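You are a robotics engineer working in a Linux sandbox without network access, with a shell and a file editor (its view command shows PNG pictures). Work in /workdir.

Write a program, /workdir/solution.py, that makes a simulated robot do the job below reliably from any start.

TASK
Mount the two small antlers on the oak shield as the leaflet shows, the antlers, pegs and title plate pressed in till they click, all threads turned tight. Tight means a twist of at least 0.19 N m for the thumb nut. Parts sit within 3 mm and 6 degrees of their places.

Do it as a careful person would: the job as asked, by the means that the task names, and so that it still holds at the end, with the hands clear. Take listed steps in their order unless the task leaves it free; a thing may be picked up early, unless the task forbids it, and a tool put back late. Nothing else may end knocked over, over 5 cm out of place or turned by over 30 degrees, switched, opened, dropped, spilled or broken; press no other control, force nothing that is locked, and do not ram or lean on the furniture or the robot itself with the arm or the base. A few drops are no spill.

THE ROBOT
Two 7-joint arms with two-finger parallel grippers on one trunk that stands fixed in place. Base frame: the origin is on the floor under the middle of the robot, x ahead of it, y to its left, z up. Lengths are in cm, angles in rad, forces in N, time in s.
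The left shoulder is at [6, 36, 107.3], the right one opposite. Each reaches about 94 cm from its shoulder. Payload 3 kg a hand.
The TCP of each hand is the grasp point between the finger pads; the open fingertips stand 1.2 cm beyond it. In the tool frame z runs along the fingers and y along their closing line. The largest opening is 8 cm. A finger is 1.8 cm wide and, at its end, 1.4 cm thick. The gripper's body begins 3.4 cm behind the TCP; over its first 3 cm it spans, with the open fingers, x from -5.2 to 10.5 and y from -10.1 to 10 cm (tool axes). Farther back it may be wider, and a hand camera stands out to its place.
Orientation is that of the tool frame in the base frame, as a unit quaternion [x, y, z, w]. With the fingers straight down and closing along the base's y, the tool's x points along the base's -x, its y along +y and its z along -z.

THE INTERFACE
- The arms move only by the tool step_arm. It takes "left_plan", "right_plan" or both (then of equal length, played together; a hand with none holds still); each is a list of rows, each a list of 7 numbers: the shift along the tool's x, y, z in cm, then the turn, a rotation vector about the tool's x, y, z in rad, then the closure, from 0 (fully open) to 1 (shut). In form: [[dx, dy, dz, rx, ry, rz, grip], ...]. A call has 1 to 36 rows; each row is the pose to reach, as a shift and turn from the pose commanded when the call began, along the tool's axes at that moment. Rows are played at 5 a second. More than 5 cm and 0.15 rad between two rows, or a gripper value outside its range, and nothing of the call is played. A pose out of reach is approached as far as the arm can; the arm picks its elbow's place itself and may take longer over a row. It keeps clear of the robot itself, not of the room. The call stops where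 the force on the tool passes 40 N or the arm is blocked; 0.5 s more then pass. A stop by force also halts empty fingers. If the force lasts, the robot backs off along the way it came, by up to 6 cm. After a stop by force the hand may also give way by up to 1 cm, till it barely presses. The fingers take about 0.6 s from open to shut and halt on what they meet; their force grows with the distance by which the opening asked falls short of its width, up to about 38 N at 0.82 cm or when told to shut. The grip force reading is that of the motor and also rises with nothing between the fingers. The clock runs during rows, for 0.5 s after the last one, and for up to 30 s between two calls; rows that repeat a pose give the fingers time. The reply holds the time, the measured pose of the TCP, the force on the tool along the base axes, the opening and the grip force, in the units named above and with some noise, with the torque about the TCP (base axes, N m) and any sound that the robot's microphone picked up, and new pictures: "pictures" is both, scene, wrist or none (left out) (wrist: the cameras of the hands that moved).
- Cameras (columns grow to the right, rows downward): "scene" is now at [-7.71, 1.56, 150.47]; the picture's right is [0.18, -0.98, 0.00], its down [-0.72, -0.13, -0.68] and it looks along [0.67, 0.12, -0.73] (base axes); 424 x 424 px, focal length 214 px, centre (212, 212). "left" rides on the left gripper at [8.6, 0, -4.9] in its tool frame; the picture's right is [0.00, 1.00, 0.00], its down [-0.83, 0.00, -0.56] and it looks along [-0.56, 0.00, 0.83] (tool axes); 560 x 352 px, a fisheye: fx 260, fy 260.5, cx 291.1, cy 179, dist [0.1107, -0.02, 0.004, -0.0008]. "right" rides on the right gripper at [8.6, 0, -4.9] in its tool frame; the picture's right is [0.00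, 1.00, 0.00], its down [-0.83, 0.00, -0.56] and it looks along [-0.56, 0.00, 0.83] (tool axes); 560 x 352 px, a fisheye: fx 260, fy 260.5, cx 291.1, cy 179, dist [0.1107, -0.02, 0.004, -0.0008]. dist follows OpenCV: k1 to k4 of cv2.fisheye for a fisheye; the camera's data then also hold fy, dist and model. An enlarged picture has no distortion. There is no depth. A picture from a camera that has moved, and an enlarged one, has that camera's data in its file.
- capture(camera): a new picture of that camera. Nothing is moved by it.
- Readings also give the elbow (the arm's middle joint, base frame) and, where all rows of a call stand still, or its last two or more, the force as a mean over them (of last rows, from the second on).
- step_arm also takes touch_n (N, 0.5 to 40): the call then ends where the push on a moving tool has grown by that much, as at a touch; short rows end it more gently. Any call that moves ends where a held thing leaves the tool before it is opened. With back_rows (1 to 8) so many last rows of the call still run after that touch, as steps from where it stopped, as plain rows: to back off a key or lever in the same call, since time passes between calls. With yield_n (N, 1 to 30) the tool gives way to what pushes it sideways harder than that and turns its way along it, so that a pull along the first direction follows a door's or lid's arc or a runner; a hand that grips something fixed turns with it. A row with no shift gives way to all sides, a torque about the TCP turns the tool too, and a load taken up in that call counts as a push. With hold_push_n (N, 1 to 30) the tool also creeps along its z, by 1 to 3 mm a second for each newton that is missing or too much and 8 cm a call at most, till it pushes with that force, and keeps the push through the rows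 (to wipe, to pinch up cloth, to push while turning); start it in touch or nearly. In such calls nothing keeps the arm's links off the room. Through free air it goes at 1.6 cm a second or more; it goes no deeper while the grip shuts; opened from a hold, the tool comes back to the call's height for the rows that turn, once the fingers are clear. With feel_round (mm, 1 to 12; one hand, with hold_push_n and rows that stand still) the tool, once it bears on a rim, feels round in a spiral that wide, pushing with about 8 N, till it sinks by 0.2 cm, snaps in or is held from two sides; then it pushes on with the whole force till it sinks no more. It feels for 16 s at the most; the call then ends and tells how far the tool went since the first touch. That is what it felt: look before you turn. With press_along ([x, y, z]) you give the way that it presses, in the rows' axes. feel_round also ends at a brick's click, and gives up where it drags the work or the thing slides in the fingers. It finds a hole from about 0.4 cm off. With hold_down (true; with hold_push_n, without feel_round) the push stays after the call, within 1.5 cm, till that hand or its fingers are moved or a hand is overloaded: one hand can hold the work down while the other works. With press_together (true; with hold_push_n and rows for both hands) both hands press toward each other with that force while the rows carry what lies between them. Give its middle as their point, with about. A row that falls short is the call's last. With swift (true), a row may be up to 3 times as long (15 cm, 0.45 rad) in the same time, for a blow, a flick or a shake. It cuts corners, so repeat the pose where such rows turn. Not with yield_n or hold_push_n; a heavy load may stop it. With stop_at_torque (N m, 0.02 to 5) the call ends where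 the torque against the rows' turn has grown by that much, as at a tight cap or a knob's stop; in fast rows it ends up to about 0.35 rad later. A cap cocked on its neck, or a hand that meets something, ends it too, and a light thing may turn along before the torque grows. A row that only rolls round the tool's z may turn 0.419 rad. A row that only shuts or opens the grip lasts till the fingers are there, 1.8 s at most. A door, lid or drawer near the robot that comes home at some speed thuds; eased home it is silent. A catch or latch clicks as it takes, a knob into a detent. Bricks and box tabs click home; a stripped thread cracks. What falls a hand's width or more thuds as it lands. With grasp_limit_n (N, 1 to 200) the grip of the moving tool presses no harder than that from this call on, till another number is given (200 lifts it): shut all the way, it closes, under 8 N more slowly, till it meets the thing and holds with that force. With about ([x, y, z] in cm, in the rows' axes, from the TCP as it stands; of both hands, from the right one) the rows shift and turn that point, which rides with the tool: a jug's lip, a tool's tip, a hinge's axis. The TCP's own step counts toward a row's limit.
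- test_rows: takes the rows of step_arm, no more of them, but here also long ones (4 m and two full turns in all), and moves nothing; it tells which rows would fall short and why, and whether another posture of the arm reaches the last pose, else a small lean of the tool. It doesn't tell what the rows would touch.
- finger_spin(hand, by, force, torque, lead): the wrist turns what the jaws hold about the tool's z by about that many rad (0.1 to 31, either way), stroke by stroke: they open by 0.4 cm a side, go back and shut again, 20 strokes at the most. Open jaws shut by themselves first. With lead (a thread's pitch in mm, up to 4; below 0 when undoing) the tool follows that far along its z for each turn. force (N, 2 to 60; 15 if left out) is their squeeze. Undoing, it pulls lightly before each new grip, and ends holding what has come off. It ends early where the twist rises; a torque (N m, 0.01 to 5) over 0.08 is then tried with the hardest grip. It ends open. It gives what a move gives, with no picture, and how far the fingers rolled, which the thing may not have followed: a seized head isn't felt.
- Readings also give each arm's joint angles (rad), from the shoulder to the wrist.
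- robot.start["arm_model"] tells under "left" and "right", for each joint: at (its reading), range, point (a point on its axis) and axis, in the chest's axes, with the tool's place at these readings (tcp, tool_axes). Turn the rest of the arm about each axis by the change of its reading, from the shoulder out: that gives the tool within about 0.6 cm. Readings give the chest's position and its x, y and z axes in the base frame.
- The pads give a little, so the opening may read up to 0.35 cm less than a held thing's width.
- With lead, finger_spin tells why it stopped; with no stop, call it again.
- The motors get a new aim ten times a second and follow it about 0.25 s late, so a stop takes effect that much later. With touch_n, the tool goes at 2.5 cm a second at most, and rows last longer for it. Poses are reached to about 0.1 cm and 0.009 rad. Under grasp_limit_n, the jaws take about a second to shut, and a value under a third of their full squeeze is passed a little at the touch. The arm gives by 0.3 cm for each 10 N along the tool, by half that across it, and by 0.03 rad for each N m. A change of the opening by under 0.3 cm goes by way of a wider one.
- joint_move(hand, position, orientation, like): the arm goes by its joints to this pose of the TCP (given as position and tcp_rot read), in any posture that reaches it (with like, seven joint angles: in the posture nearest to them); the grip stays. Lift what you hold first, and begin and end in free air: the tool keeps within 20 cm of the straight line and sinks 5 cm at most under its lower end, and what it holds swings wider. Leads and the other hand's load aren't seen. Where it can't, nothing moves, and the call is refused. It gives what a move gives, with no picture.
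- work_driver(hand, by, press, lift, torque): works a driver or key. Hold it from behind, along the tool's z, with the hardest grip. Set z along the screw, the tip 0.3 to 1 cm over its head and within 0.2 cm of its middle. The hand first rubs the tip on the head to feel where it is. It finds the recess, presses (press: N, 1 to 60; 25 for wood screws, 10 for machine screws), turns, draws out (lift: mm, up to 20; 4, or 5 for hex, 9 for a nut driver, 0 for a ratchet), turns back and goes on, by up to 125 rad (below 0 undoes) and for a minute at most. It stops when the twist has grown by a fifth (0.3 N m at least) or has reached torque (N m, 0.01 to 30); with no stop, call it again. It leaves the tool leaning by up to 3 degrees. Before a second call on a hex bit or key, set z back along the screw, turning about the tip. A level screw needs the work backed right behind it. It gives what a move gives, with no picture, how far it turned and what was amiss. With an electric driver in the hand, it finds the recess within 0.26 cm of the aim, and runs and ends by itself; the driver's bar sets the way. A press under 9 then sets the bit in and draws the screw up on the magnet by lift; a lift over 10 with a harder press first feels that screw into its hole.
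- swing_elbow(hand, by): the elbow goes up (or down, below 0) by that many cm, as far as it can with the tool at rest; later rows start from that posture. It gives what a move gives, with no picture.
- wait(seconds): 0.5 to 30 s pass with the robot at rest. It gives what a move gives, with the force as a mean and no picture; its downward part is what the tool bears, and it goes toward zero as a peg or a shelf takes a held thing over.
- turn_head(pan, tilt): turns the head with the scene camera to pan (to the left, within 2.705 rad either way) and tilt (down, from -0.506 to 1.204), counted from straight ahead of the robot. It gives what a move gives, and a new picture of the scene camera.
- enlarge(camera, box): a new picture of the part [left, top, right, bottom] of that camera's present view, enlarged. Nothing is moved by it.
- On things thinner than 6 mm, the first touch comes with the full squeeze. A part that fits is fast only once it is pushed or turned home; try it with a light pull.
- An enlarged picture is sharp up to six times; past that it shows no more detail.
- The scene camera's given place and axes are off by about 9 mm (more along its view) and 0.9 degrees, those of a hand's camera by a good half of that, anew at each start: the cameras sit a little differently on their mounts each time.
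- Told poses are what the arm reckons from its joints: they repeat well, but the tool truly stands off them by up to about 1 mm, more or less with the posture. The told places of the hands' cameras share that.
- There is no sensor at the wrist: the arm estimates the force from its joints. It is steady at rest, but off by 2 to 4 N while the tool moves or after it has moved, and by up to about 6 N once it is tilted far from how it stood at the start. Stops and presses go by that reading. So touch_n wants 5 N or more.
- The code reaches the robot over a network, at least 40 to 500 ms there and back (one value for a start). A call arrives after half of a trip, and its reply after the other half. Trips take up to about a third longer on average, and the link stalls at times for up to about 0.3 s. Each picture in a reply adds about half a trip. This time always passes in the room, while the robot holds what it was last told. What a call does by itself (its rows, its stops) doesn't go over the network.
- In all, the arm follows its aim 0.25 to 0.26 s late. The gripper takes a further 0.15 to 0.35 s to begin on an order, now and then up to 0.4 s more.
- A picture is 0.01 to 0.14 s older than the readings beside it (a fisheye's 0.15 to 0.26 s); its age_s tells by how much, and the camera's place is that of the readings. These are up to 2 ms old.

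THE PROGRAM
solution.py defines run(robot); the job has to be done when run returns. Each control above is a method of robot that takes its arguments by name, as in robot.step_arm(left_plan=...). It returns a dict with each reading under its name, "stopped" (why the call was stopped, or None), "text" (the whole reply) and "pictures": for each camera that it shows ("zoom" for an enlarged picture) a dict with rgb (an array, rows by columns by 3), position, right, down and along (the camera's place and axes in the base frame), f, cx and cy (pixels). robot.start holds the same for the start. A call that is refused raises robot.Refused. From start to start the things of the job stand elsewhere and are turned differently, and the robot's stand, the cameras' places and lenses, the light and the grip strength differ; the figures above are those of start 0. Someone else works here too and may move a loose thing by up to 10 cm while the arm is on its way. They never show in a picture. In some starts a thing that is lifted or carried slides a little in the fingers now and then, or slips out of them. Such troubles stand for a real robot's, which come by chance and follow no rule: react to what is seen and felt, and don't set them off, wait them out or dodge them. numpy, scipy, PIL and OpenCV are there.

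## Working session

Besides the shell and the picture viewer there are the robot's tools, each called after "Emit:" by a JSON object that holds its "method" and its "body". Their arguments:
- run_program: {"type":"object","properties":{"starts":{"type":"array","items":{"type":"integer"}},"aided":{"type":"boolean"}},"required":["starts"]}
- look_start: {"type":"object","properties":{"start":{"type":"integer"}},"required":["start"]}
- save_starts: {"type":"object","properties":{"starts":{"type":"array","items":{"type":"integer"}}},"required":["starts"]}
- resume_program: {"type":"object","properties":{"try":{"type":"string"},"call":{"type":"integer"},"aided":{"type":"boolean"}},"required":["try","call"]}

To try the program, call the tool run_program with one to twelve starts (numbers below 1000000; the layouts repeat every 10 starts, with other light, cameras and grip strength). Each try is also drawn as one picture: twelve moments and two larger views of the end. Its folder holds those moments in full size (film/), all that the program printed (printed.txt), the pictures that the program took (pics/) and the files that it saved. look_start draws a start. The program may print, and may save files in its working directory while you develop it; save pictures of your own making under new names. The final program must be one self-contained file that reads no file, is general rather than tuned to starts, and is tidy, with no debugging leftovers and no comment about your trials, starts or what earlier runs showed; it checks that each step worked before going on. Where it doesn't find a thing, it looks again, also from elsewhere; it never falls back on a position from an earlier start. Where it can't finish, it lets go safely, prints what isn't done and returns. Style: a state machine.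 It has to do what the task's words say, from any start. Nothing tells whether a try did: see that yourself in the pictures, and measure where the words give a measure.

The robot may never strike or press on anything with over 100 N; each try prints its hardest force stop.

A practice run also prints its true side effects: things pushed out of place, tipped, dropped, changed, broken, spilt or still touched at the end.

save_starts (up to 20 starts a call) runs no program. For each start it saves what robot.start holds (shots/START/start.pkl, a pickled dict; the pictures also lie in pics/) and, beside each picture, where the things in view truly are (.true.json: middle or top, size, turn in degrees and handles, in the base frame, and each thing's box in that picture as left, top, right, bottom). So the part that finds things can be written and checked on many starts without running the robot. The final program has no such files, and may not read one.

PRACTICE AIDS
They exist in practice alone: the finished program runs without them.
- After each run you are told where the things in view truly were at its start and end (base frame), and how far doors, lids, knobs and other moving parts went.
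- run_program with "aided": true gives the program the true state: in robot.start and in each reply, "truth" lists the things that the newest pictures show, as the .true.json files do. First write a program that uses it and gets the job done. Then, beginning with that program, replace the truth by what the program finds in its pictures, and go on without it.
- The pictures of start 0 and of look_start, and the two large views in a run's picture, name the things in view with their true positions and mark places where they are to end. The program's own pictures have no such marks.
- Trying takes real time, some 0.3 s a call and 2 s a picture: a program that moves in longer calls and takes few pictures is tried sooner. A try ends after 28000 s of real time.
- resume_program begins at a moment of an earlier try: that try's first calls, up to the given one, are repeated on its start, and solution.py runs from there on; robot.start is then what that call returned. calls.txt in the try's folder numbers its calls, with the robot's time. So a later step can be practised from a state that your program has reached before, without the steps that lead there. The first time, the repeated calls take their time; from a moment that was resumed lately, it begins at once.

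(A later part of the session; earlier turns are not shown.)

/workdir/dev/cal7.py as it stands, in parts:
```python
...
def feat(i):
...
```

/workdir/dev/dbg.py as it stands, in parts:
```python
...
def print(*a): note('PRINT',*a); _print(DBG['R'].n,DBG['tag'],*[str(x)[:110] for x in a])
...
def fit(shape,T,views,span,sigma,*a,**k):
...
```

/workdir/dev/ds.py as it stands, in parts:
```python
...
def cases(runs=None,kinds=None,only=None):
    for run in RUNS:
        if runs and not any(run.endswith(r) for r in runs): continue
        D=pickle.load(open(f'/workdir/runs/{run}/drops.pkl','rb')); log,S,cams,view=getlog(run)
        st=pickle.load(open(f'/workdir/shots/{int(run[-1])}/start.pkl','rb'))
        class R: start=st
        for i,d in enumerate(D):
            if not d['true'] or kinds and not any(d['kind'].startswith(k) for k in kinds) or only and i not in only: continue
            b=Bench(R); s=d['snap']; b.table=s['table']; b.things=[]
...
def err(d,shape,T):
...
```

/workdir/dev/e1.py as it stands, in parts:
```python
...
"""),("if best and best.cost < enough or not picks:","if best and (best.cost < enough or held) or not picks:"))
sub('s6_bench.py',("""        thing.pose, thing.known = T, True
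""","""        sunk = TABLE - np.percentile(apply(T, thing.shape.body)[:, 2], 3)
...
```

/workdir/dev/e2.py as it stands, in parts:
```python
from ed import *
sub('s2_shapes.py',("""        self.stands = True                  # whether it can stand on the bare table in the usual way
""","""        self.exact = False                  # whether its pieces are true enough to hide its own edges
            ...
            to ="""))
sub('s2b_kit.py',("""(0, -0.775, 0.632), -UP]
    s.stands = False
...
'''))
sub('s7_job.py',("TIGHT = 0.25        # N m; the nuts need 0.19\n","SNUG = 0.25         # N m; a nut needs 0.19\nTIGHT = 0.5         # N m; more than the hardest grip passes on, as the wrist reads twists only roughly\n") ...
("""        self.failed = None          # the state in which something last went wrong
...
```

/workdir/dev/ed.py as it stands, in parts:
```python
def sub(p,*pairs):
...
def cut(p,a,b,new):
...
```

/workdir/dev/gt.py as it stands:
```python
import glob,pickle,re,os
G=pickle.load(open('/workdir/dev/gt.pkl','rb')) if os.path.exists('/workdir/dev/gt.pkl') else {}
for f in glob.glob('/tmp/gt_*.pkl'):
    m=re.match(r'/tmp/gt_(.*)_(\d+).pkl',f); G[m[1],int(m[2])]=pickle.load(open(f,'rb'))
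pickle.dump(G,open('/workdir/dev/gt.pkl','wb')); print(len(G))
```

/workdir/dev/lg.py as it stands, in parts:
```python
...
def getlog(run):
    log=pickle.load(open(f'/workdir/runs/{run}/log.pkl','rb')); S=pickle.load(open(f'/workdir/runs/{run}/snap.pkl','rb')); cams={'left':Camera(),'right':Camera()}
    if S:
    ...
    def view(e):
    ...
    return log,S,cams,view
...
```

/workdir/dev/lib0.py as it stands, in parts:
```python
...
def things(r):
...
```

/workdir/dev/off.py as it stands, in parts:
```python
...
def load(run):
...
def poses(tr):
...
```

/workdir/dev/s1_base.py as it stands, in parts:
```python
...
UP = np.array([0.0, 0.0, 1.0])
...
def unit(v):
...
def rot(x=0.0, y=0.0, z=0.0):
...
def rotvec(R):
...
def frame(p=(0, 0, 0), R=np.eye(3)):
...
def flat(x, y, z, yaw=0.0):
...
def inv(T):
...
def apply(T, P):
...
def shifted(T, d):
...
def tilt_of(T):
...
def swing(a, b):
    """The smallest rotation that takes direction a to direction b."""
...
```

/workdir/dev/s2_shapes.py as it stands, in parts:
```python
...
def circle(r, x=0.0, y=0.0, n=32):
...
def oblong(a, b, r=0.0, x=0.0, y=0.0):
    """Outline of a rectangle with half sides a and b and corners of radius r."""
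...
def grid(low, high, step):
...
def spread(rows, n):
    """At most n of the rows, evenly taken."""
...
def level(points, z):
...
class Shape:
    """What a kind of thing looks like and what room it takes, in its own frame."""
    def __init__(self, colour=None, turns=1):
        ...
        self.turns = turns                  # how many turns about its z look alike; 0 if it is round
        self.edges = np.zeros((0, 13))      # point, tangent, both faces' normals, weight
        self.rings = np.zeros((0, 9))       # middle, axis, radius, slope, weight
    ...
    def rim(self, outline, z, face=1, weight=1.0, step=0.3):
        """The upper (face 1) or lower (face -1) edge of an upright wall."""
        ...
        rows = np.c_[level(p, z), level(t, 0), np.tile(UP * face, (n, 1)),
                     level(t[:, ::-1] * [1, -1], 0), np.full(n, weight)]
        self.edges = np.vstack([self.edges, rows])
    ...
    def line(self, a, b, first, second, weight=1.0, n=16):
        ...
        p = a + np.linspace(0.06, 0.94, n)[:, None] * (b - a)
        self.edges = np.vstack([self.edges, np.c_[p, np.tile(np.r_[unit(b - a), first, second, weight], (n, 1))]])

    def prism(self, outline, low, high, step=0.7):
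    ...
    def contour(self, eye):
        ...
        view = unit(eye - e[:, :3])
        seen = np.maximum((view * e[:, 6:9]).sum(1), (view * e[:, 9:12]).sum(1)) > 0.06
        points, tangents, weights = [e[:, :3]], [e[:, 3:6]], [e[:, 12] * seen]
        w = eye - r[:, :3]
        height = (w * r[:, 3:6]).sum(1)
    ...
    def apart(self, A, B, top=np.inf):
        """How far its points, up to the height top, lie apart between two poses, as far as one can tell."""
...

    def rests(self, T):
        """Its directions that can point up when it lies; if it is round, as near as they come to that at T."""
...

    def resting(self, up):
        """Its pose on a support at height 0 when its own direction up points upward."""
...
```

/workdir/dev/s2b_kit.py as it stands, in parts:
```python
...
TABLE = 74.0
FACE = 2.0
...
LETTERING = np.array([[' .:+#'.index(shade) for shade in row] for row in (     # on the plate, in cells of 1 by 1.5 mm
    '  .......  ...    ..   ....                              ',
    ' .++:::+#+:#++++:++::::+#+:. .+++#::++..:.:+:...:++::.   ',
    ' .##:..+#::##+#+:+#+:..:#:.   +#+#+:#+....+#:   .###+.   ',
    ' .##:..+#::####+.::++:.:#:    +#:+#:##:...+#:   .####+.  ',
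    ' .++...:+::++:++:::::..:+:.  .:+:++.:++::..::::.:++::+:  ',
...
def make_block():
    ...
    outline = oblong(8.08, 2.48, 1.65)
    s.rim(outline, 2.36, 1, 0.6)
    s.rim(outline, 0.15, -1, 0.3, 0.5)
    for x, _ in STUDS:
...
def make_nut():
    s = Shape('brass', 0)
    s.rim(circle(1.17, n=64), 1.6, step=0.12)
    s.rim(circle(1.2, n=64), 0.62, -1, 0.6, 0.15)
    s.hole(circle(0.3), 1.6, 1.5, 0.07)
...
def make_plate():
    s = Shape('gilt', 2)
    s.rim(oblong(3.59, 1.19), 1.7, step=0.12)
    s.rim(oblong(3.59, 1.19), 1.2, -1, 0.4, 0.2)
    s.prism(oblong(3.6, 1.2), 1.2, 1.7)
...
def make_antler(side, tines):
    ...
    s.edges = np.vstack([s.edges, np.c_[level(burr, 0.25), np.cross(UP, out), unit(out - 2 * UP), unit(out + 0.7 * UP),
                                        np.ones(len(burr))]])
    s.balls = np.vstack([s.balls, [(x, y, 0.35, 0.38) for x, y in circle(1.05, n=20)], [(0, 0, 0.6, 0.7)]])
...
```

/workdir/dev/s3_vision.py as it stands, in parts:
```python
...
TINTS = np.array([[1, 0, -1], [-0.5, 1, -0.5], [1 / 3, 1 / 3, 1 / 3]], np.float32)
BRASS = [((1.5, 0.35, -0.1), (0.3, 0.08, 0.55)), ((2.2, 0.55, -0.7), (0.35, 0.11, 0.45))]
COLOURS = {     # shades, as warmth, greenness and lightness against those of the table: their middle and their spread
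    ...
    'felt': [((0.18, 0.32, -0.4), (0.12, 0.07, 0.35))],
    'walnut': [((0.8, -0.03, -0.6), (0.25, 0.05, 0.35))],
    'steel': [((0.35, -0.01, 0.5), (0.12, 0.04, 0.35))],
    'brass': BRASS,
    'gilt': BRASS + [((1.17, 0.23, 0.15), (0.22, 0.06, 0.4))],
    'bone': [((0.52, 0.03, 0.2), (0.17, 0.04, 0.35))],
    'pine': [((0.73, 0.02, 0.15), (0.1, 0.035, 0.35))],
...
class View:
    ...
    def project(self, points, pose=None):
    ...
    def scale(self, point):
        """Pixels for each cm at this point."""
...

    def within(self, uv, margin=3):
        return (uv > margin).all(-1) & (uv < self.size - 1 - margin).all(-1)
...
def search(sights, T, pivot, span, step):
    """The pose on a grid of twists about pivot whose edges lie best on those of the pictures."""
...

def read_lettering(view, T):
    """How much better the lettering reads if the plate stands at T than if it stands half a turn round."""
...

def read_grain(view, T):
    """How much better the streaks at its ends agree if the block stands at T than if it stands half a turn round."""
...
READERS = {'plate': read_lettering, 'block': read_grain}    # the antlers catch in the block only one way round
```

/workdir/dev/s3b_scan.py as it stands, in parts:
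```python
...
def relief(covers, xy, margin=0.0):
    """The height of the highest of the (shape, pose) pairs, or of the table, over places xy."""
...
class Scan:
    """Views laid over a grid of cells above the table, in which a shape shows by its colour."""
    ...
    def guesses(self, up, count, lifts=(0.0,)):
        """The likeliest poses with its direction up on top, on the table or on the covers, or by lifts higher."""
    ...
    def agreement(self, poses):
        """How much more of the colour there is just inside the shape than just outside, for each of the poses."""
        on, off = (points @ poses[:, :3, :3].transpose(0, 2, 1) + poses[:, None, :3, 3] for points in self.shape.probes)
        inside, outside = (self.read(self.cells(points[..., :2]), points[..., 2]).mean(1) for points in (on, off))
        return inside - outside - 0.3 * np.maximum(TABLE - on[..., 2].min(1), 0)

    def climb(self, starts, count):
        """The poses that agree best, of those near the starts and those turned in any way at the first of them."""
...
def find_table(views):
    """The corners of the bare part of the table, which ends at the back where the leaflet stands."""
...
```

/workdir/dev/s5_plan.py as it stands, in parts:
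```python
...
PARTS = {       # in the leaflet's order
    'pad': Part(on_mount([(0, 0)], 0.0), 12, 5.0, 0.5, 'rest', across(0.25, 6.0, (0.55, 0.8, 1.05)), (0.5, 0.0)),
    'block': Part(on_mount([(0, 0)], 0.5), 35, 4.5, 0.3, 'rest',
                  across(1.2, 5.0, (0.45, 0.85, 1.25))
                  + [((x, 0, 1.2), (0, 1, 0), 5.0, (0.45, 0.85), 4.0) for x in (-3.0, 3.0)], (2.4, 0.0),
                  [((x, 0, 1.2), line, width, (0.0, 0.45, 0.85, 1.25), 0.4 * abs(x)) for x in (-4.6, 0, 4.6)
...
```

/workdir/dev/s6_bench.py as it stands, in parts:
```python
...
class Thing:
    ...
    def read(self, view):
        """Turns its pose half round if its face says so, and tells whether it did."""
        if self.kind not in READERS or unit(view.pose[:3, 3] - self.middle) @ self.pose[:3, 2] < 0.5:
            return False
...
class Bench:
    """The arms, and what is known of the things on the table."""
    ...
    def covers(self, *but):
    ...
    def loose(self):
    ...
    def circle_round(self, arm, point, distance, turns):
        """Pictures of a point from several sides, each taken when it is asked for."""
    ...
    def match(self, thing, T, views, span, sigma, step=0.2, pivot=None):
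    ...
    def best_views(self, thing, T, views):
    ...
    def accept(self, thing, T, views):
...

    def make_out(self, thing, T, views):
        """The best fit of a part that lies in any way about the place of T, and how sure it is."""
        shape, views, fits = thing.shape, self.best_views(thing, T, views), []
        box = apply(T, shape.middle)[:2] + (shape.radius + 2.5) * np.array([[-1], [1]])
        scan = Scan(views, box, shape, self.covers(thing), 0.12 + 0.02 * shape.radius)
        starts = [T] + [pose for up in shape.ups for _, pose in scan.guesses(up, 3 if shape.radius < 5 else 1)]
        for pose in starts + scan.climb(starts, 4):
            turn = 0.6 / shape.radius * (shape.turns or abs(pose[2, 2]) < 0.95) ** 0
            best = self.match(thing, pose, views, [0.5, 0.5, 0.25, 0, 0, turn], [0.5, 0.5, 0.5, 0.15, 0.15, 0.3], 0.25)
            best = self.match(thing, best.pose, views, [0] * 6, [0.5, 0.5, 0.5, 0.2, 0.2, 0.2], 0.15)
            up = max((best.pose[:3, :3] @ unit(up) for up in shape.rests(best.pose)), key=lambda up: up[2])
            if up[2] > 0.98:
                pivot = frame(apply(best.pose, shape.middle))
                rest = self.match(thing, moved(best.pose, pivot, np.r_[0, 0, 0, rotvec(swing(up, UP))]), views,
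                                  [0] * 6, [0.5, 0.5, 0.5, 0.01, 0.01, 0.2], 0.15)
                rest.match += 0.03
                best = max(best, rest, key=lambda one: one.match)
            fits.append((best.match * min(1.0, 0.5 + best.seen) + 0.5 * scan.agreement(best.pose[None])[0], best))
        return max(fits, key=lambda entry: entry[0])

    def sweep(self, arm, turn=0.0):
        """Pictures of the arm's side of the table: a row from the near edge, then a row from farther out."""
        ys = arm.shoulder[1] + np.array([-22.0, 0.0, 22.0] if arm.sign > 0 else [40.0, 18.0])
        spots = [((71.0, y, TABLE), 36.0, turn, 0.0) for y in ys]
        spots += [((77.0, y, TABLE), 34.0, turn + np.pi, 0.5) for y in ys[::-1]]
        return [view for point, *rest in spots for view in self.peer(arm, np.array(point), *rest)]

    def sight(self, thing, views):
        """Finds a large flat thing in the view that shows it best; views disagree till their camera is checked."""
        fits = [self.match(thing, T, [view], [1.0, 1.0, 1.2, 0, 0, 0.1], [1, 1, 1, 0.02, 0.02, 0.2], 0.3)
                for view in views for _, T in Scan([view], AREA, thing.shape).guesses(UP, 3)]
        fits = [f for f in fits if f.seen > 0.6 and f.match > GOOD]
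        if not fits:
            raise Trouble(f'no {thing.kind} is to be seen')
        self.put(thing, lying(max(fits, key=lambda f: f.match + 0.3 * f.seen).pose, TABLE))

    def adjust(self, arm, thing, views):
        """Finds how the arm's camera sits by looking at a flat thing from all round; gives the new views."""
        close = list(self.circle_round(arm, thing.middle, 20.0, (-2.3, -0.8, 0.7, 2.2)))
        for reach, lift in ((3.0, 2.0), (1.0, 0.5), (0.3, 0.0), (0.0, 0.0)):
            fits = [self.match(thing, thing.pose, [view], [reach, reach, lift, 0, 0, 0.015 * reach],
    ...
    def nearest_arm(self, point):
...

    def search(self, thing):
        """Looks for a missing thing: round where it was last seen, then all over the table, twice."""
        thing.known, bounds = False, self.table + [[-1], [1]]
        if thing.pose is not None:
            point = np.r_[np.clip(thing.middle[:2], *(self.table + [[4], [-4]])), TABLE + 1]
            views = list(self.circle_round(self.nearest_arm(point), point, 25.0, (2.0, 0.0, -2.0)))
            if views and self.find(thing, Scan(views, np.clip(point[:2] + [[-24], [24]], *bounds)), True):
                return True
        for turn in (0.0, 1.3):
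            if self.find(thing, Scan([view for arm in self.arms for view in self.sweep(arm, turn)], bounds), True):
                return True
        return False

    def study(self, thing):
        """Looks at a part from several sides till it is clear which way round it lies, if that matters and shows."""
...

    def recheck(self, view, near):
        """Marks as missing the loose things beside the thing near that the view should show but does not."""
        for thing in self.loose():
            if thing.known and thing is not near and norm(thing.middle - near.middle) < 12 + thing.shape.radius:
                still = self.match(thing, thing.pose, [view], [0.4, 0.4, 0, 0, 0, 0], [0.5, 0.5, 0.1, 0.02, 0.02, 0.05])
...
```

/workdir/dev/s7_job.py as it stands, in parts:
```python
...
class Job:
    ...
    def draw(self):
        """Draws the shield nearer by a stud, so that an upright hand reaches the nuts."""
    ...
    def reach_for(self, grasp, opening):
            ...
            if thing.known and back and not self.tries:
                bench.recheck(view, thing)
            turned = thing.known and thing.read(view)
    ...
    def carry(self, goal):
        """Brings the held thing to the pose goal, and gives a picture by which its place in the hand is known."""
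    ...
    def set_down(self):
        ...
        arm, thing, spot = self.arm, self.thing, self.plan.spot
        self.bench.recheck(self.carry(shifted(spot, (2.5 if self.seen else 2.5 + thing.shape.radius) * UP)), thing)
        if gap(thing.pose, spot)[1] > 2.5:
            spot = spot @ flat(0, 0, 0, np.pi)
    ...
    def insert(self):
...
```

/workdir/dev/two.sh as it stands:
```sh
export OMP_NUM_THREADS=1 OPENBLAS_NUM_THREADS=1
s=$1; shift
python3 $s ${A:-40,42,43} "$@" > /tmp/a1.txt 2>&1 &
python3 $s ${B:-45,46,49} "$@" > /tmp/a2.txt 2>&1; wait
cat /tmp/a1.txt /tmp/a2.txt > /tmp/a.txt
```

```bash
cd /workdir/dev; cat > /tmp/e.py <<'EOF'
import sys; sys.path.insert(0,'/workdir/dev')
from ed import *
sub('s3_vision.py',("BRASS = [((1.5, 0.35, -0.1), (0.3, 0.08, 0.55)), ((2.2, 0.55, -0.7), (0.35, 0.11, 0.45))]",
"BRASS = [((1.55, 0.37, -0.1), (0.25, 0.07, 0.5)), ((2.15, 0.54, -0.7), (0.3, 0.09, 0.4)), ((1.3, 0.3, 0.8), (0.2, 0.06, 0.3))]"),
("[((0.8, -0.03, -0.6), (0.25, 0.05, 0.35))]","[((0.82, -0.03, -0.55), (0.23, 0.045, 0.35))]"),
("[((0.35, -0.01, 0.5), (0.12, 0.04, 0.35))]","[((0.36, -0.01, 0.35), (0.1, 0.04, 0.3)), ((0.23, -0.02, 1.0), (0.08, 0.04, 0.3))]"),
("[((0.52, 0.03, 0.2), (0.17, 0.04, 0.35))]","[((0.52, 0.03, 0.25), (0.13, 0.035, 0.3)), ((0.72, 0.05, -0.2), (0.1, 0.03, 0.3))]"))
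cut('s3_vision.py','def read_lettering','def read_grain','''def lettering(view, T):
    """How well the lettering reads if the plate stands at T, and if it stands half a turn round."""
    cells = level(grid((-0.744, -3.14), (0.75, 3.15), 0.0125)[::-1, :, ::-1], 1.7)
    uv = view.project(apply(T, cells)).astype(np.float32).reshape(120, -1, 2)
    face = -cv2.resize(cv2.remap(view.feat[..., 0], uv, None, cv2.INTER_LINEAR), (63, 10), interpolation=cv2.INTER_AREA)
    return [float(cv2.matchTemplate(face, np.ascontiguousarray(text), cv2.TM_CCOEFF_NORMED).max())
            for text in (LETTERING, LETTERING[::-1, ::-1])]


def read_lettering(view, T):
    right, wrong = lettering(view, T)
    return 3.0 * (right - wrong) * min(1.0, view.scale(T[:3, 3]) / 12)


''')
sub('s3b_scan.py',("return inside - outside - 0.3 *","return inside - 0.6 * outside - 0.3 *"),("How much more of the colour there is just inside the shape than just outside, for each of the poses.","How well the colour fills the shape and leaves off round it, for each of the poses."))
cut('s6_bench.py','    def make_out(self','    def sweep(self','''    def make_out(self, thing, T, views):
        """How sure one can be of a part that lies in any way about the place of T, and its likeliest pose."""
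        shape, views, found = thing.shape, self.best_views(thing, T, views), []
        box = apply(T, shape.middle)[:2] + (shape.radius + 2.5) * np.array([[-1], [1]])
        scan = Scan(views, box, shape, self.covers(thing), 0.12 + 0.02 * shape.radius)
        starts = [T] + [pose for up in shape.ups for _, pose in scan.guesses(up, 3)]
        for pose in starts + scan.climb(starts, 5):
            best = self.match(thing, pose, views, [0.5, 0.5, 0.25, 0, 0, 0.6 / shape.radius],
                              [0.5, 0.5, 0.5, 0.15, 0.15, 0.3], 0.25)
            best = self.match(thing, best.pose, views, [0] * 6, [0.5, 0.5, 0.5, 0.2, 0.2, 0.2], 0.15)
            fits = [(0.0, best)] + [(0.04, self.match(thing, rest, views, [0] * 6, [0.5, 0.5, 0.5, 0.01, 0.01, 0.2], 0.15))
                                    for rest in shape.levelled(best.pose)]
            for sure, one in fits:
                sure += one.match * min(1.0, 0.5 + one.seen) + 0.5 * scan.agreement(one.pose[None])[0]
                faced = [view for view in views if thing.kind == 'plate' and view.faces(one.pose)]
                sure -= max([0.6 - max(lettering(view, one.pose)) for view in faced] + [0.0])
                found.append((sure, one.pose))
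        return max(found, key=lambda entry: entry[0])

    def leads(self, thing, views, box):
        """What the views show of a part that may lie in any way within the box: (sureness, pose), the best first."""
        shape, places = thing.shape, [] if thing.pose is None else [thing.pose]
        scan = Scan(views, box, shape, self.covers(thing))
        for _, T in sorted((guess for up in shape.ups for guess in scan.guesses(up, 5)), key=lambda guess: -guess[0]):
            if len(places) < 6 and all(norm(apply(T, shape.middle) - apply(other, shape.middle)) > 2.5 for other in places):
                places.append(T)
        if shape.colour == self.shield.shape.colour:
            fits = [self.match(thing, T, self.best_views(thing, T, views), [6, 6, 0, 0, 0, 0.2], [2, 2, 0.5, 0.1, 0.1, 0.3], 0.3)
                    for T in (self.shield.pose @ flat(0, -2, FACE, yaw) for yaw in np.arange(8) * np.pi / 8)]
            places += [one.pose for one in sorted(fits, key=lambda one: -one.match)[:2]]
        return sorted((self.make_out(thing, T, views) for T in places), key=lambda lead: -lead[0])

    def track_down(self, thing, views, box):
        """Takes a close look at the likeliest places of a part, and tells whether it is at one of them."""
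        for sure, T in self.leads(thing, views, box)[:3]:
            middle = apply(T, thing.shape.middle)
            close = list(self.circle_round(self.nearest_arm(middle), middle, 14 + thing.shape.radius,
                                           (1.0, -1.0, 2.8) if sure > 0.6 else ()))
            if close:
                sure, T = self.make_out(thing, T, close)
            if sure > 0.92:
                self.accept(thing, T, close or views)
                return True
        return False

''')
cut('s6_bench.py','    def search(self, thing):','    def study(self','''    def search(self, thing):
        """Looks for a missing thing: round where it was last seen, then all over the table, twice."""
        thing.known, bounds = False, self.table + [[-1], [1]]
        find = self.find if thing is self.shield else self.track_down
        if thing.pose is not None:
            point = np.r_[np.clip(thing.middle[:2], *(self.table + [[4], [-4]])), TABLE + 1]
            views = list(self.circle_round(self.nearest_arm(point), point, 25.0, (2.0, 0.0, -2.0)))
            if views and find(thing, views, np.clip(point[:2] + [[-24], [24]], *bounds)):
                return True
        return any(find(thing, [view for arm in self.arms for view in self.sweep(arm, turn)], bounds) for turn in (0.0, 1.3))

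''')
sub('s6_bench.py',("if self.kind not in READERS or unit(view.pose[:3, 3] - self.middle) @ self.pose[:3, 2] < 0.5:","if self.kind not in READERS or not view.faces(self.pose):"))
sub('s3_vision.py',('''    def within(self, uv''','''    def faces(self, T):
        """Whether it looks well enough onto the top of a thing at T."""
        return unit(self.pose[:3, 3] - T[:3, 3]) @ T[:3, 2] > 0.55

    def within(self, uv'''))
cut('s2_shapes.py','    def rests(self, T):','    def resting(self','''    def levelled(self, T):
        """The poses near T in which it could rest on something level."""
        turn = np.eye(3) if self.turns else rot(z=np.arctan2(T[2, 1], T[2, 0]))
        ups, middle = [T[:3, :3] @ turn @ unit(up) for up in self.ups], frame(apply(T, self.middle))
        return [middle @ frame(R=swing(up, UP)) @ inv(middle) @ T for up in ups if up[2] > 0.95]

''')
EOF
python3 /tmp/e.py; cat > t25.py <<'EOF'
from ds import *
for run,i,d,b,th,far,near in cases(sys.argv[1].split(','),sys.argv[2].split(',') if len(sys.argv)>2 else None):
    t=time.time(); point=np.clip(th.middle[:2],*(b.table+[[4],[-4]])); box=np.clip(point+[[-24],[24]],*(b.table+[[-1],[1]]))
    L=b.leads(th,far,box); t=time.time()-t; E=[err(d,th.shape,T) for _,T in L]; ks=[k for k,e in enumerate(E) if e[0]<2.0]; false=max([s for (s,_),e in zip(L,E) if e[0]>=2.0]+[0])
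    T=L[ks[0]][1] if ks else shifted(d['last'],np.array(d['true']['centre'])+[.4,-.3,.3]-apply(d['last'],th.shape.middle))
    sc,T=b.make_out(th,T,near); e=err(d,th.shape,T); good=e[0]<0.45 and e[1]<10
    print(run[-2:],i,d['kind'][:4],d['true']['tilt'],'%.0fs'%t,('%d %.2f'%(ks[0],L[ks[0]][0]) if ks else 'NOLEAD'),'f%.2f'%false,'> %.2f|%.1f %.0f'%(sc,*e),'' if good and ks[:1]==[0] and sc>0.95 else '<<<<',flush=True)
    if good: pickle.dump(T,open(f'/tmp/gt_{run}_{i}.pkl','wb'))
EOF
sh two.sh t25.py; python3 gt.py; cat /tmp/a.txt | awk '{printf "%-56s%s", $0, (NR%2?"":"\n")}'
```

```text
70
40 0 cove 13 9s 0 1.23 f0.50 > 1.22|0.1 1               40 1 wash 0 4s 0 1.39 f1.02 > 1.39|0.2 0                
40 2 wash 0 3s 0 1.34 f1.15 > 1.37|0.1 0                40 3 nut 0 8s 0 1.34 f1.04 > 1.35|0.1 0                 
40 4 nut 180 5s 0 1.23 f0.86 > 1.18|0.2 0               40 5 coll 56 3s 0 1.33 f0.70 > 1.29|0.1 3               
40 6 coll 0 5s 0 1.33 f1.23 > 1.39|0.1 0                40 7 peg 0 9s 0 1.20 f0.81 > 1.21|0.1 0                 
40 8 peg 86 9s 0 1.32 f1.12 > 1.26|0.2 1                40 9 peg 86 8s 0 1.30 f1.08 > 1.25|0.2 1                
40 10 fork 92 18s 0 1.25 f0.88 > 1.24|0.1 0             40 11 thre 157 19s 0 1.28 f0.00 > 1.30|0.1 1            
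42 0 cove 7 5s 0 1.27 f0.59 > 1.28|0.1 0                42 1 wash 0 3s 0 1.38 f1.34 > 1.43|0.1 0                
42 2 wash 0 4s 0 1.41 f1.25 > 1.39|0.2 0                42 3 nut 0 8s 0 1.35 f1.27 > 1.36|0.1 0                 
42 4 nut 0 10s 0 1.36 f1.31 > 1.29|0.2 0                42 5 coll 0 4s 0 1.42 f1.07 > 1.43|0.1 0                
42 6 coll 9 4s 0 1.36 f1.14 > 1.38|0.1 1                42 7 plat 180 6s 0 1.18 f0.00 > 1.09|0.6 16 <<<<        
42 8 peg 86 9s 0 1.12 f1.04 > 1.09|0.1 1                42 9 peg 86 9s 0 1.21 f1.12 > 1.24|0.2 1                
42 10 peg 0 7s 0 1.31 f1.19 > 1.26|0.1 0                42 11 fork 157 18s 0 1.25 f0.00 > 1.21|0.2 1            
42 12 thre 157 19s 0 1.28 f0.00 > 1.27|0.4 1            43 0 cove 2 9s 0 1.30 f0.63 > 1.30|0.1 1                
43 1 wash 180 4s 0 1.40 f1.06 > 1.41|0.1 0              43 2 wash 0 5s 0 1.41 f1.19 > 1.41|0.1 0                
43 3 nut 0 8s 0 1.31 f0.95 > 1.34|0.1 0                 43 4 nut 0 11s 0 1.37 f0.96 > 1.31|0.1 0                
43 5 coll 0 4s 0 1.42 f0.97 > 1.42|0.1 0                43 6 coll 48 6s 0 1.11 f1.02 > 1.24|0.1 1               
43 7 plat 49 9s 0 1.27 f0.87 > 1.26|0.2 7               43 8 peg 0 7s 0 1.09 f0.81 > 1.12|0.1 0                 
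43 9 peg 86 9s 0 1.13 f0.88 > 1.11|0.1 1                43 10 peg 0 8s 0 1.03 f0.80 > 1.06|0.1 0                
43 11 fork 92 18s 0 1.18 f0.89 > 1.22|0.1 0             43 12 thre 157 20s 0 1.25 f0.67 > 1.21|0.2 1            
45 0 cove 7 8s 0 1.21 f0.71 > 1.23|0.1 0                45 1 wash 0 4s 0 1.41 f1.17 > 1.41|0.1 0                
45 2 wash 0 4s 0 1.39 f1.04 > 1.37|0.1 0                45 3 nut 0 9s 0 1.34 f1.02 > 1.33|0.1 0                 
45 4 coll 9 4s 0 1.36 f0.71 > 1.36|0.1 1                45 5 coll 59 4s 0 1.16 f0.90 > 1.27|0.2 2               
45 6 peg 86 8s 0 1.28 f0.93 > 1.23|0.1 1                45 7 peg 85 9s 1 1.18 f1.25 > 1.14|0.1 0 <<<<           
45 8 fork 100 18s 0 1.25 f0.00 > 1.20|0.2 0             45 9 thre 50 18s 0 1.26 f0.88 > 1.26|0.2 0              
46 0 cove 11 9s 0 1.25 f0.65 > 1.20|0.0 0               46 1 wash 0 4s 0 1.38 f1.22 > 1.39|0.1 0                
46 2 wash 0 4s 0 1.38 f1.18 > 1.39|0.1 0                46 3 nut 180 7s 0 1.20 f1.00 > 1.15|0.1 0               
46 4 nut 180 5s 0 1.21 f0.68 > 1.21|0.1 0               46 5 coll 0 3s 0 1.39 f0.55 > 1.40|0.1 0                
46 6 coll 0 5s 0 1.43 f0.94 > 1.43|0.1 0                46 7 plat 180 9s 0 1.27 f0.00 > 1.12|0.5 13 <<<<        
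46 8 peg 86 9s 0 1.30 f0.90 > 1.22|0.1 1                46 9 peg 86 10s 0 1.05 f0.83 > 1.08|0.1 1               
46 10 peg 91 8s 0 1.20 f0.83 > 1.17|0.1 0               46 11 fork 157 18s 0 1.27 f0.00 > 1.25|0.1 1            
46 12 thre 50 20s 0 1.19 f0.65 > 1.30|0.3 1             49 0 cove 38 10s 0 1.18 f0.47 > 1.20|0.1 1              
49 1 wash 165 5s 0 1.35 f1.27 > 1.36|0.1 2              49 2 wash 0 4s 0 1.38 f1.20 > 1.39|0.2 0                
49 3 nut 0 8s 0 1.35 f0.95 > 1.34|0.1 0                 49 4 nut 180 11s 2 1.00 f1.08 > 0.88|0.4 130 <<<<       
49 5 coll 18 5s 0 1.26 f0.82 > 1.37|0.1 1               49 6 coll 0 5s 0 1.42 f0.86 > 1.41|0.1 0                
49 7 plat 160 13s 1 1.02 f1.12 > 1.09|0.3 2 <<<<        49 8 peg 81 9s 2 1.03 f1.17 > 1.05|0.1 1 <<<<           
49 9 peg 86 10s 0 1.15 f1.12 > 1.10|0.1 1               49 10 fork 157 19s 0 1.23 f0.00 > 1.25|0.1 1            
49 11 thre 25 19s 0 1.14 f0.61 > 1.16|0.2 0             
```

```bash
cd /workdir/dev; cat > t29.py <<'EOF'
from ds import *
for run,i,d,b,th,far,near in cases(sys.argv[1].split(','),['was','nut','col','peg','pla']):
    point=np.clip(th.middle[:2],*(b.table+[[4],[-4]])); box=np.clip(point+[[-24],[24]],*(b.table+[[-1],[1]]))
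    for s,T in b.leads(th,far,box):
        if s>0.95 and err(d,th.shape,T)[0]>2:
            c=apply(T,th.shape.middle); o=min((t for t in b.things if t.known and t.kind in PARTS),key=lambda t:norm(t.middle-c))
            f=b.match(th,T,b.best_views(th,T,far),[0]*6,[.01]*6)
            print(run[-2:],i,d['kind'][:4],'%.2f'%s,c.round(1),'tilt %.0f'%np.degrees(tilt_of(T)),'m%.2f s%.2f'%(f.match,f.seen),o.kind[:6],(c-o.middle).round(1),flush=True)
EOF
A=42 B=49 sh two.sh t29.py; cat /tmp/a.txt
```

```text
42 1 wash 1.34 [63.  -0.2 76.8] tilt 0 m0.95 s0.98 washer [0.2 0.  0.3]
42 1 wash 1.12 [87.8 -2.2 79.6] tilt 30 m0.81 s1.00 three- [0.6 3.1 4.5]
42 1 wash 1.07 [88.  11.7 80.4] tilt 28 m0.88 s1.00 peg [-2.1  2.   3.5]
42 2 wash 1.25 [87.5 -2.1 79.5] tilt 32 m0.94 s1.00 three- [0.3 3.3 4.4]
42 2 wash 1.03 [76.  32.9 78.5] tilt 31 m0.95 s0.47 block [-1.1  8.3  0.2]
42 3 nut 1.27 [56.3  8.1 76.1] tilt 0 m0.92 s1.00 nut [0.  1.9 1.3]
42 4 nut 1.31 [62.6 27.6 77.9] tilt 0 m0.97 s1.00 nut [ 0.6 -1.2  1. ]
42 5 coll 1.07 [63.2 -6.8 77.1] tilt 0 m0.72 s0.92 collar [0.4 0.1 0.5]
42 6 coll 1.13 [69.2  4.9 76. ] tilt 0 m0.00 s0.00 collar [0. 0. 0.]
42 8 peg 1.04 [56.8  2.2 79.8] tilt 59 m0.77 s0.91 peg [0.5 4.9 2.9]
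42 9 peg 1.12 [85.8 12.4 78.4] tilt 53 m0.74 s1.00 peg [-4.3  2.8  1.5]
42 9 peg 0.96 [83.8 13.5 79.8] tilt 54 m0.74 s1.00 peg [-6.3  3.9  2.9]
42 10 peg 1.19 [74.8 26.7 80.7] tilt 63 m0.56 s1.00 block [-2.2  2.1  2.4]
42 10 peg 0.97 [ 64.4 -10.8  77.5] tilt 85 m0.74 s1.00 washer [ -1.4 -14.6   1.6]
49 1 wash 1.27 [63.1 -3.3 77.2] tilt 36 m0.89 s0.64 washer [-0.1  0.1  0.7]
49 1 wash 1.07 [91.1 -6.2 77.6] tilt 37 m0.83 s1.00 three- [3.8 4.3 2.5]
49 1 wash 1.01 [89.4 -5.8 78.6] tilt 44 m0.73 s1.00 three- [2.2 4.8 3.5]
49 2 wash 1.20 [55.  -6.3 76.9] tilt 63 m0.84 s1.00 plate [-1.6 -3.9  2. ]
49 2 wash 1.12 [89.2 -5.6 78. ] tilt 29 m0.85 s1.00 three- [2. 5. 3.]
49 2 wash 1.03 [88.4 -7.7 79.2] tilt 27 m0.75 s0.84 three- [1.2 2.9 4.2]
49 4 nut 1.08 [72.8 10.7 81.9] tilt 50 m0.70 s1.00 washer [ 0.2 -0.7  5.4]
49 4 nut 1.02 [72.1 11.7 80.8] tilt 90 m0.64 s1.00 washer [-0.5  0.3  4.3]
49 4 nut 0.97 [71.9 12.  80.6] tilt 50 m0.64 s1.00 washer [-0.7  0.6  4.1]
49 8 peg 1.17 [77.1 -8.6 75.3] tilt 93 m0.89 s1.00 peg [ 1.4  4.2 -1.6]
49 8 peg 1.15 [77.1 -8.6 75.3] tilt 93 m0.89 s1.00 peg [ 1.4  4.2 -1.6]
49 8 peg 1.02 [102.4   1.6  75.9] tilt 85 m0.76 s1.00 three- [15.1 12.2  0.9]
49 9 peg 1.12 [60.5 44.6 76.7] tilt 65 m0.88 s1.00 cover [-10.6  15.8  -1.1]
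```

```bash
cd /workdir/dev; cat > t30.py <<'EOF'
from ds import *
rows=[]
for r in ('42','46'):
  for run,i,d,b,th,far,near in cases([r],None,[7]):
    c=np.array(d['true']['centre']); print(d['true']); c[2]=74.85
    G=frame(c,rot(z=np.radians(d['true']['yaw']))@rot(x=np.pi))@frame(-th.shape.middle)
    s=Shape(); s.rim(oblong(3.59,1.19),1.2,-1,1,0.1); s.prism(oblong(3.6,1.2),1.2,1.7)
    for views in (near,far,near+far):
        f=fit(s,G,views,[0]*6,[.5,.5,.5,.1,.1,.1],None,b.covers(th),0.3); print(r,f.match,(inv(G)@f.pose)[:3,3],np.degrees(rotvec((inv(G)@f.pose)[:3,:3])))
    row=[]
    for v in near[:3]:
        z=6; im=draw(v,[(th.shape,G)],zoom=z,covers=b.covers(th)); u=v.project(c)*z; h=int(v.scale(c)*4.2)*z
        row.append(cv2.resize(cv2.getRectSubPix(im,(2*h,2*h),tuple(map(float,u))),(500,500),interpolation=cv2.INTER_AREA))
    rows.append(np.hstack(row))
cv2.imwrite('/workdir/pics/a.png',np.vstack(rows)[...,::-1])
EOF
python3 t30.py
```

```text
{'name': 'title plate', 'centre': [74.0, -1.3, 74.8], 'size': [7.2, 2.4, 1.7], 'yaw': -60.0, 'tilt': 180, 'foot_top_z': [74.0, 75.7]}
42 0.9860557768924303 [ 0.025  0.138 -0.052] [ 1.314 -0.299  0.313]
42 0.9852125693160814 [0.017 0.109 0.018] [ 1.422 -0.165  0.338]
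42 0.987535953978907 [ 0.017  0.119 -0.021] [ 1.241 -0.017  0.45 ]
{'name': 'title plate', 'centre': [73.4, -8.8, 74.8], 'size': [7.2, 2.4, 1.7], 'yaw': -80.0, 'tilt': 180, 'foot_top_z': [74.0, 75.7]}
46 0.9829545454545454 [ 0.034  0.023 -0.053] [ 1.442 -0.296 -0.345]
46 0.9881656804733728 [ 0.078  0.023 -0.04 ] [ 0.909  0.15  -0.095]
46 0.9806763285024155 [ 0.054  0.022 -0.051] [ 1.161 -0.11  -0.255]
```

View /workdir/pics/a.png

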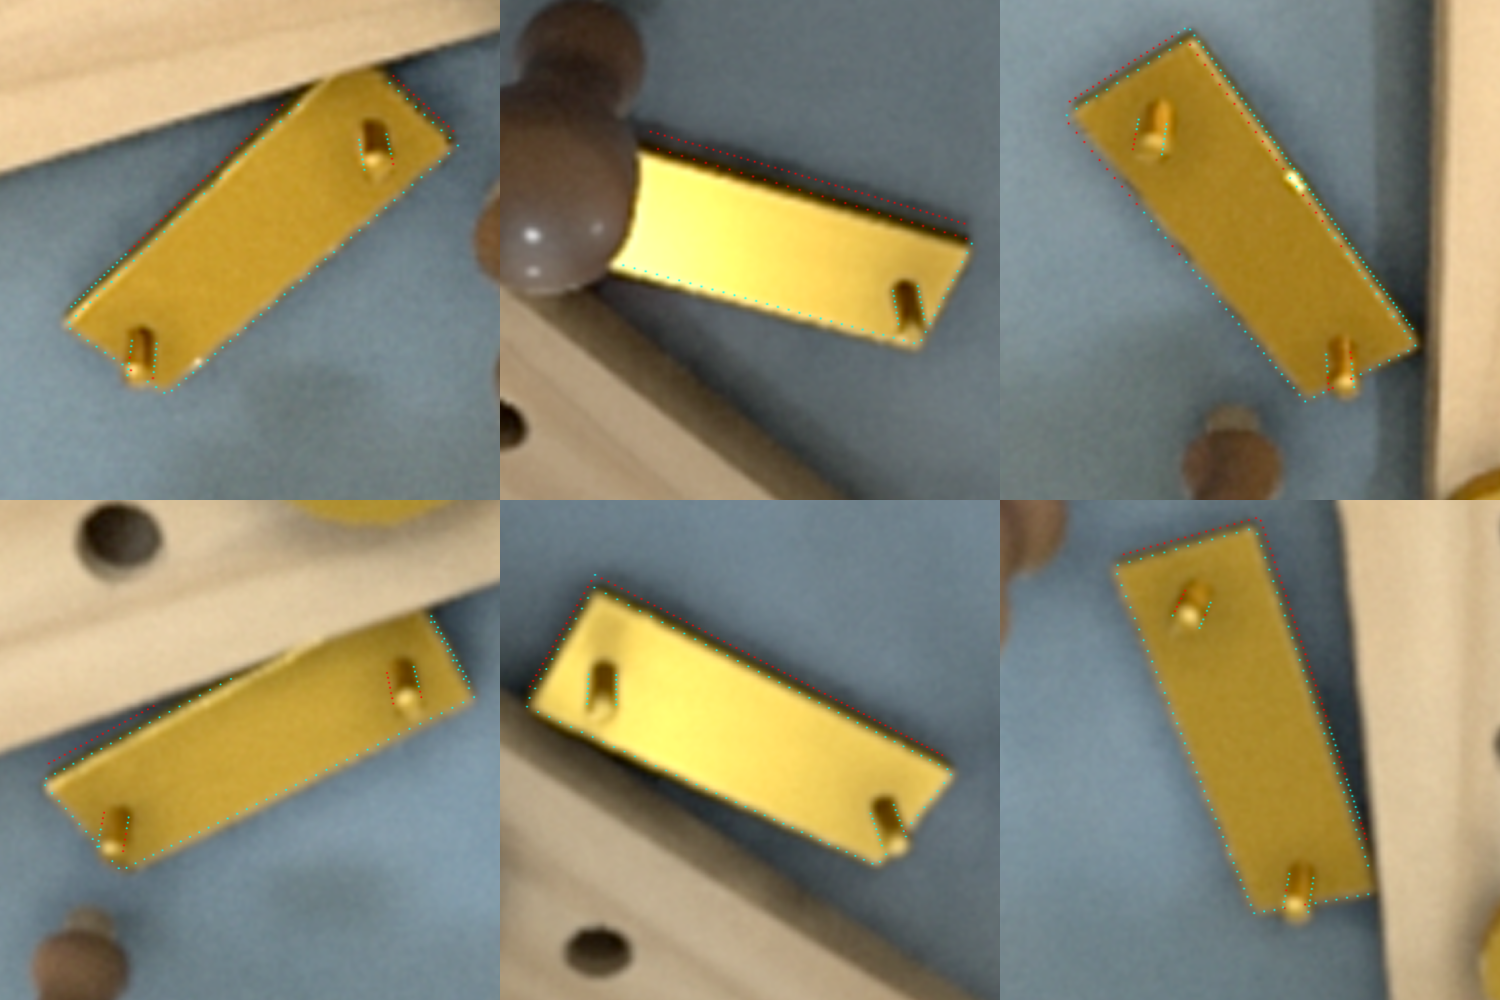

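```bash
cd /workdir/dev; cat > /tmp/e.py <<'EOF'
import sys; sys.path.insert(0,'/workdir/dev')
from ed import *
sub('s2_shapes.py',("self.edges = np.zeros((0, 13))      # point, tangent, both faces' normals, weight","self.edges = np.zeros((0, 14))      # point, tangent, both faces' normals, weight with and without the first in view"),
("level(t[:, ::-1] * [1, -1], 0), np.full(n, weight)]","level(t[:, ::-1] * [1, -1], 0), np.full((n, 2), weight)]"),
("np.r_[unit(b - a), first, second, weight]","np.r_[unit(b - a), first, second, weight, weight]"),
('''        seen = np.maximum((view * e[:, 6:9]).sum(1), (view * e[:, 9:12]).sum(1)) > 0.06
        points, tangents, weights = [e[:, :3]], [e[:, 3:6]], [e[:, 12] * seen]
''','''        first, second = (view * e[:, 6:9]).sum(1) > 0.06, (view * e[:, 9:12]).sum(1) > 0.06
        points, tangents, weights = [e[:, :3]], [e[:, 3:6]], [np.where(first, e[:, 12], e[:, 13] * second)]
'''))
sub('s2b_kit.py',("np.ones(len(burr))]])","np.ones((len(burr), 2))]])"),
("    s.rim(outline, 2.36, 1, 0.6)\n    s.rim(outline, 0.15, -1, 0.3, 0.5)","    s.rim(outline, 2.36, 1, (0.6, 0.25))\n    s.rim(outline, 0.15, -1, (0.9, 0.3), 0.5)"),
("    s.rim(circle(1.17, n=64), 1.6, step=0.12)\n    s.rim(circle(1.2, n=64), 0.62, -1, 0.6, 0.15)","    s.rim(circle(1.17, n=64), 1.6, 1, (1.0, 0.4), 0.12)\n    s.rim(circle(1.2, n=64), 0.62, -1, (0.9, 0.6), 0.15)"),
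("    s.rim(oblong(3.59, 1.19), 1.7, step=0.12)\n    s.rim(oblong(3.59, 1.19), 1.2, -1, 0.4, 0.2)","    s.rim(oblong(3.59, 1.19), 1.7, 1, (1.0, 0.2), 0.12)\n    s.rim(oblong(3.59, 1.19), 1.2, -1, (1.5, 0.4), 0.2)"))
sub('s6_bench.py',('''                sure += one.match * min(1.0, 0.5 + one.seen) + 0.5 * scan.agreement(one.pose[None])[0]
                faced = [view for view in views if thing.kind == 'plate' and view.faces(one.pose)]
                sure -= max([0.6 - max(lettering(view, one.pose)) for view in faced] + [0.0])
                found.append((sure, one.pose))
        return max(found, key=lambda entry: entry[0])
''','''                found.append((sure + self.sureness(thing, one, scan), one.pose))
        return max(found, key=lambda entry: entry[0])

    def sureness(self, thing, one, scan):
        """How well a fit agrees with edges and colours, less if it floats, doubles its twin or lacks its lettering."""
        T, body = one.pose, apply(one.pose, spread(thing.shape.body, 150))
        shown = sum(sight.share for sight in one.sights) / len(scan.views)
        afloat = (body[:, 2] - relief(scan.covers, body[:, :2], 0.2)).min()
        twin = any(shape is thing.shape and shape.apart(T, pose) < 1.0 for shape, pose in scan.covers)
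        blank = [0.6 - max(lettering(view, T)) for view in scan.views if thing.kind == 'plate' and view.faces(T)]
        return (one.match * min(1.0, 0.45 + shown) + 0.5 * scan.agreement(T[None])[0]
                - 0.15 * np.clip(afloat - 0.3, 0, 2) - twin - max(min(blank, default=0.0), 0.0))
'''),
('''            if close:
                sure, T''','''            for view in close:
                self.recheck(view, middle)
            if close:
                sure, T'''),
('''    def recheck(self, view, near):
        """Marks as missing the loose things beside the thing near that the view should show but does not."""
        for thing in self.loose():
            if thing.known and thing is not near and norm(thing.middle - near.middle) < 12 + thing.shape.radius:''',
'''    def recheck(self, view, point, but=None):
        """Marks as missing the loose things about the point that the view should show but does not."""
        for thing in self.loose():
            if thing.known and thing is not but and norm(thing.middle - point) < 12 + thing.shape.radius:'''))
sub('s7_job.py',("bench.recheck(view, thing)","bench.recheck(view, thing.middle, thing)"),
("        self.bench.recheck(self.carry(shifted(spot, (2.5 if self.seen else 2.5 + thing.shape.radius) * UP)), thing)\n","        view = self.carry(shifted(spot, (2.5 if self.seen else 2.5 + thing.shape.radius) * UP))\n        self.bench.recheck(view, thing.middle, thing)\n"))
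EOF
python3 /tmp/e.py; sh two.sh t25.py was,nut,col,peg,pla; python3 gt.py; cat /tmp/a.txt | sed 's/  */ /g' | awk '{printf "%-50s%s", $0, (NR%3?"":"\n")}'
```

```text
72
40 1 wash 0 5s 0 1.39 f0.95 > 1.39|0.2 0          40 2 wash 0 3s 0 1.34 f0.96 > 1.37|0.1 0          40 3 nut 0 9s 0 1.34 f0.96 > 1.35|0.1 0           
40 4 nut 180 6s 0 1.24 f0.89 > 1.23|0.2 0         40 5 coll 56 4s 0 1.33 f0.66 > 1.29|0.1 3         40 6 coll 0 7s 0 1.34 f1.10 > 1.38|0.1 0          
40 7 peg 0 11s 0 1.20 f0.79 > 1.21|0.1 0          40 8 peg 86 11s 0 1.32 f0.79 > 1.26|0.2 1         40 9 peg 86 10s 0 1.30 f0.90 > 1.25|0.2 1         
42 1 wash 0 4s 0 1.38 f1.12 > 1.43|0.1 0          42 2 wash 0 5s 0 1.41 f0.92 > 1.39|0.2 0          42 3 nut 0 10s 0 1.35 f1.12 > 1.36|0.1 0          
42 4 nut 0 13s 0 1.36 f1.10 > 1.29|0.2 0          42 5 coll 0 5s 0 1.42 f0.96 > 1.43|0.1 0          42 6 coll 9 5s 0 1.36 f0.77 > 1.38|0.1 1          
42 7 plat 180 7s 0 1.30 f0.00 > 1.30|0.1 0        42 8 peg 86 10s 0 1.12 f0.76 > 1.09|0.1 1         42 9 peg 86 10s 0 1.21 f0.72 > 1.24|0.2 1         
42 10 peg 0 9s 0 1.31 f1.00 > 1.26|0.1 0          43 1 wash 180 5s 0 1.40 f1.06 > 1.41|0.1 0        43 2 wash 0 5s 0 1.41 f1.02 > 1.41|0.1 0          
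43 3 nut 0 9s 0 1.31 f0.80 > 1.34|0.1 0           43 4 nut 0 14s 0 1.37 f0.94 > 1.31|0.1 0          43 5 coll 0 5s 0 1.42 f0.80 > 1.42|0.1 0          
43 6 coll 48 6s 0 1.14 f0.79 > 1.24|0.1 1         43 7 plat 49 10s 0 1.27 f0.75 > 1.26|0.2 7        43 8 peg 0 9s 0 1.09 f0.73 > 1.12|0.1 0           
43 9 peg 86 10s 0 1.13 f0.72 > 1.11|0.1 1         43 10 peg 0 9s 0 1.04 f0.75 > 1.04|0.1 0          45 1 wash 0 4s 0 1.41 f1.15 > 1.41|0.1 0          
45 2 wash 0 5s 0 1.39 f1.03 > 1.37|0.1 0          45 3 nut 0 11s 0 1.34 f0.90 > 1.33|0.1 0          45 4 coll 9 4s 0 1.36 f0.71 > 1.36|0.1 1          
45 5 coll 59 5s 0 1.16 f0.76 > 1.27|0.2 2         45 6 peg 86 9s 0 1.28 f0.79 > 1.23|0.1 1          45 7 peg 85 10s 1 1.18 f1.25 > 1.14|0.1 0 <<<<    
46 1 wash 0 5s 0 1.38 f1.09 > 1.39|0.1 0          46 2 wash 0 5s 0 1.38 f1.09 > 1.39|0.1 0          46 3 nut 180 9s 0 1.24 f0.86 > 1.19|0.1 0         
46 4 nut 180 7s 0 1.22 f0.71 > 1.23|0.1 0         46 5 coll 0 4s 0 1.39 f0.58 > 1.40|0.1 0          46 6 coll 0 6s 0 1.43 f0.76 > 1.43|0.1 0          
46 7 plat 180 11s 0 1.33 f0.00 > 1.27|0.1 0       46 8 peg 86 10s 0 1.30 f0.85 > 1.22|0.1 1         46 9 peg 86 11s 0 1.06 f0.83 > 1.08|0.1 1         
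46 10 peg 91 9s 0 1.20 f0.72 > 1.16|0.1 0         49 1 wash 165 5s 0 1.35 f1.07 > 1.36|0.1 2        49 2 wash 0 5s 0 1.38 f1.02 > 1.39|0.2 0          
49 3 nut 0 10s 0 1.35 f0.79 > 1.34|0.1 0          49 4 nut 180 13s 0 1.02 f0.95 > 0.95|0.5 90 <<<<  49 5 coll 18 5s 0 1.26 f0.72 > 1.38|0.1 1         
49 6 coll 0 6s 0 1.42 f0.87 > 1.41|0.1 0          49 7 plat 160 13s 0 1.23 f0.56 > 1.26|0.1 1       49 8 peg 81 11s 2 1.04 f1.17 > 1.05|0.1 1 <<<<    
49 9 peg 86 11s 0 1.15 f0.93 > 1.10|0.1 1         
```

```bash
cd /workdir/dev; cat > t31.py <<'EOF'
"""survey regression"""
from lg import *
import time
for run in sorted(r.split('/')[-1] for r in glob.glob('/workdir/runs/0[2-9]*') if os.path.exists(r+'/snap.pkl')):
    if not any(run.startswith(p) for p in sys.argv[1].split(',')): continue
    log,S,cams,view=getlog(run); V=[view(e) for e in log if e['tag'].endswith('survey')]
    if len(V)<10: continue
    class R: start=pickle.load(open(f'/workdir/shots/{int(run[-1])}/start.pkl','rb'))
    b=Bench(R); s=S[min(S)]; t=time.time(); b.table=find_table(V)
    for th,(k,p,kn,se,le) in zip(b.things[:2],s['things']): th.pose,th.known=p,kn
    for th in b.things[2:]: b.find(th,V,b.table+[[-1],[1]])
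    t=time.time()-t; out=[]
    for th in b.things[2:]:
        e=min([th.shape.apart(th.pose,p) for k,p,kn,*_ in s['things'] if k==th.kind and kn] or [-1]) if th.known else 99
        if not 0<=e<0.25: out.append(f'{th.kind} {e:.2f}')
    print(run,len(V),'%.0fs'%t,np.abs(b.table-s['table']).max().round(1),out,flush=True)
EOF
A=026,027 B=029,025 sh two.sh t31.py; cat /tmp/a.txt
```

```text
026_start22 18 34s 0.0 []
026_start23 18 33s 0.0 []
026_start27 18 35s 0.0 []
026_start28 18 35s 0.0 []
027_start30 18 32s 0.0 []
027_start31 18 34s 0.0 []
027_start32 18 34s 0.0 []
027_start33 18 32s 0.0 []
027_start34 18 33s 0.0 []
025_start21 18 36s 0.0 []
025_start24 18 34s 0.0 []
025_start26 18 35s 0.0 []
029_start40 18 33s 0.0 []
029_start42 18 34s 0.0 []
029_start43 18 32s 0.0 []
029_start45 18 35s 0.0 []
029_start46 18 32s 0.0 []
029_start49 18 33s 0.0 []
```

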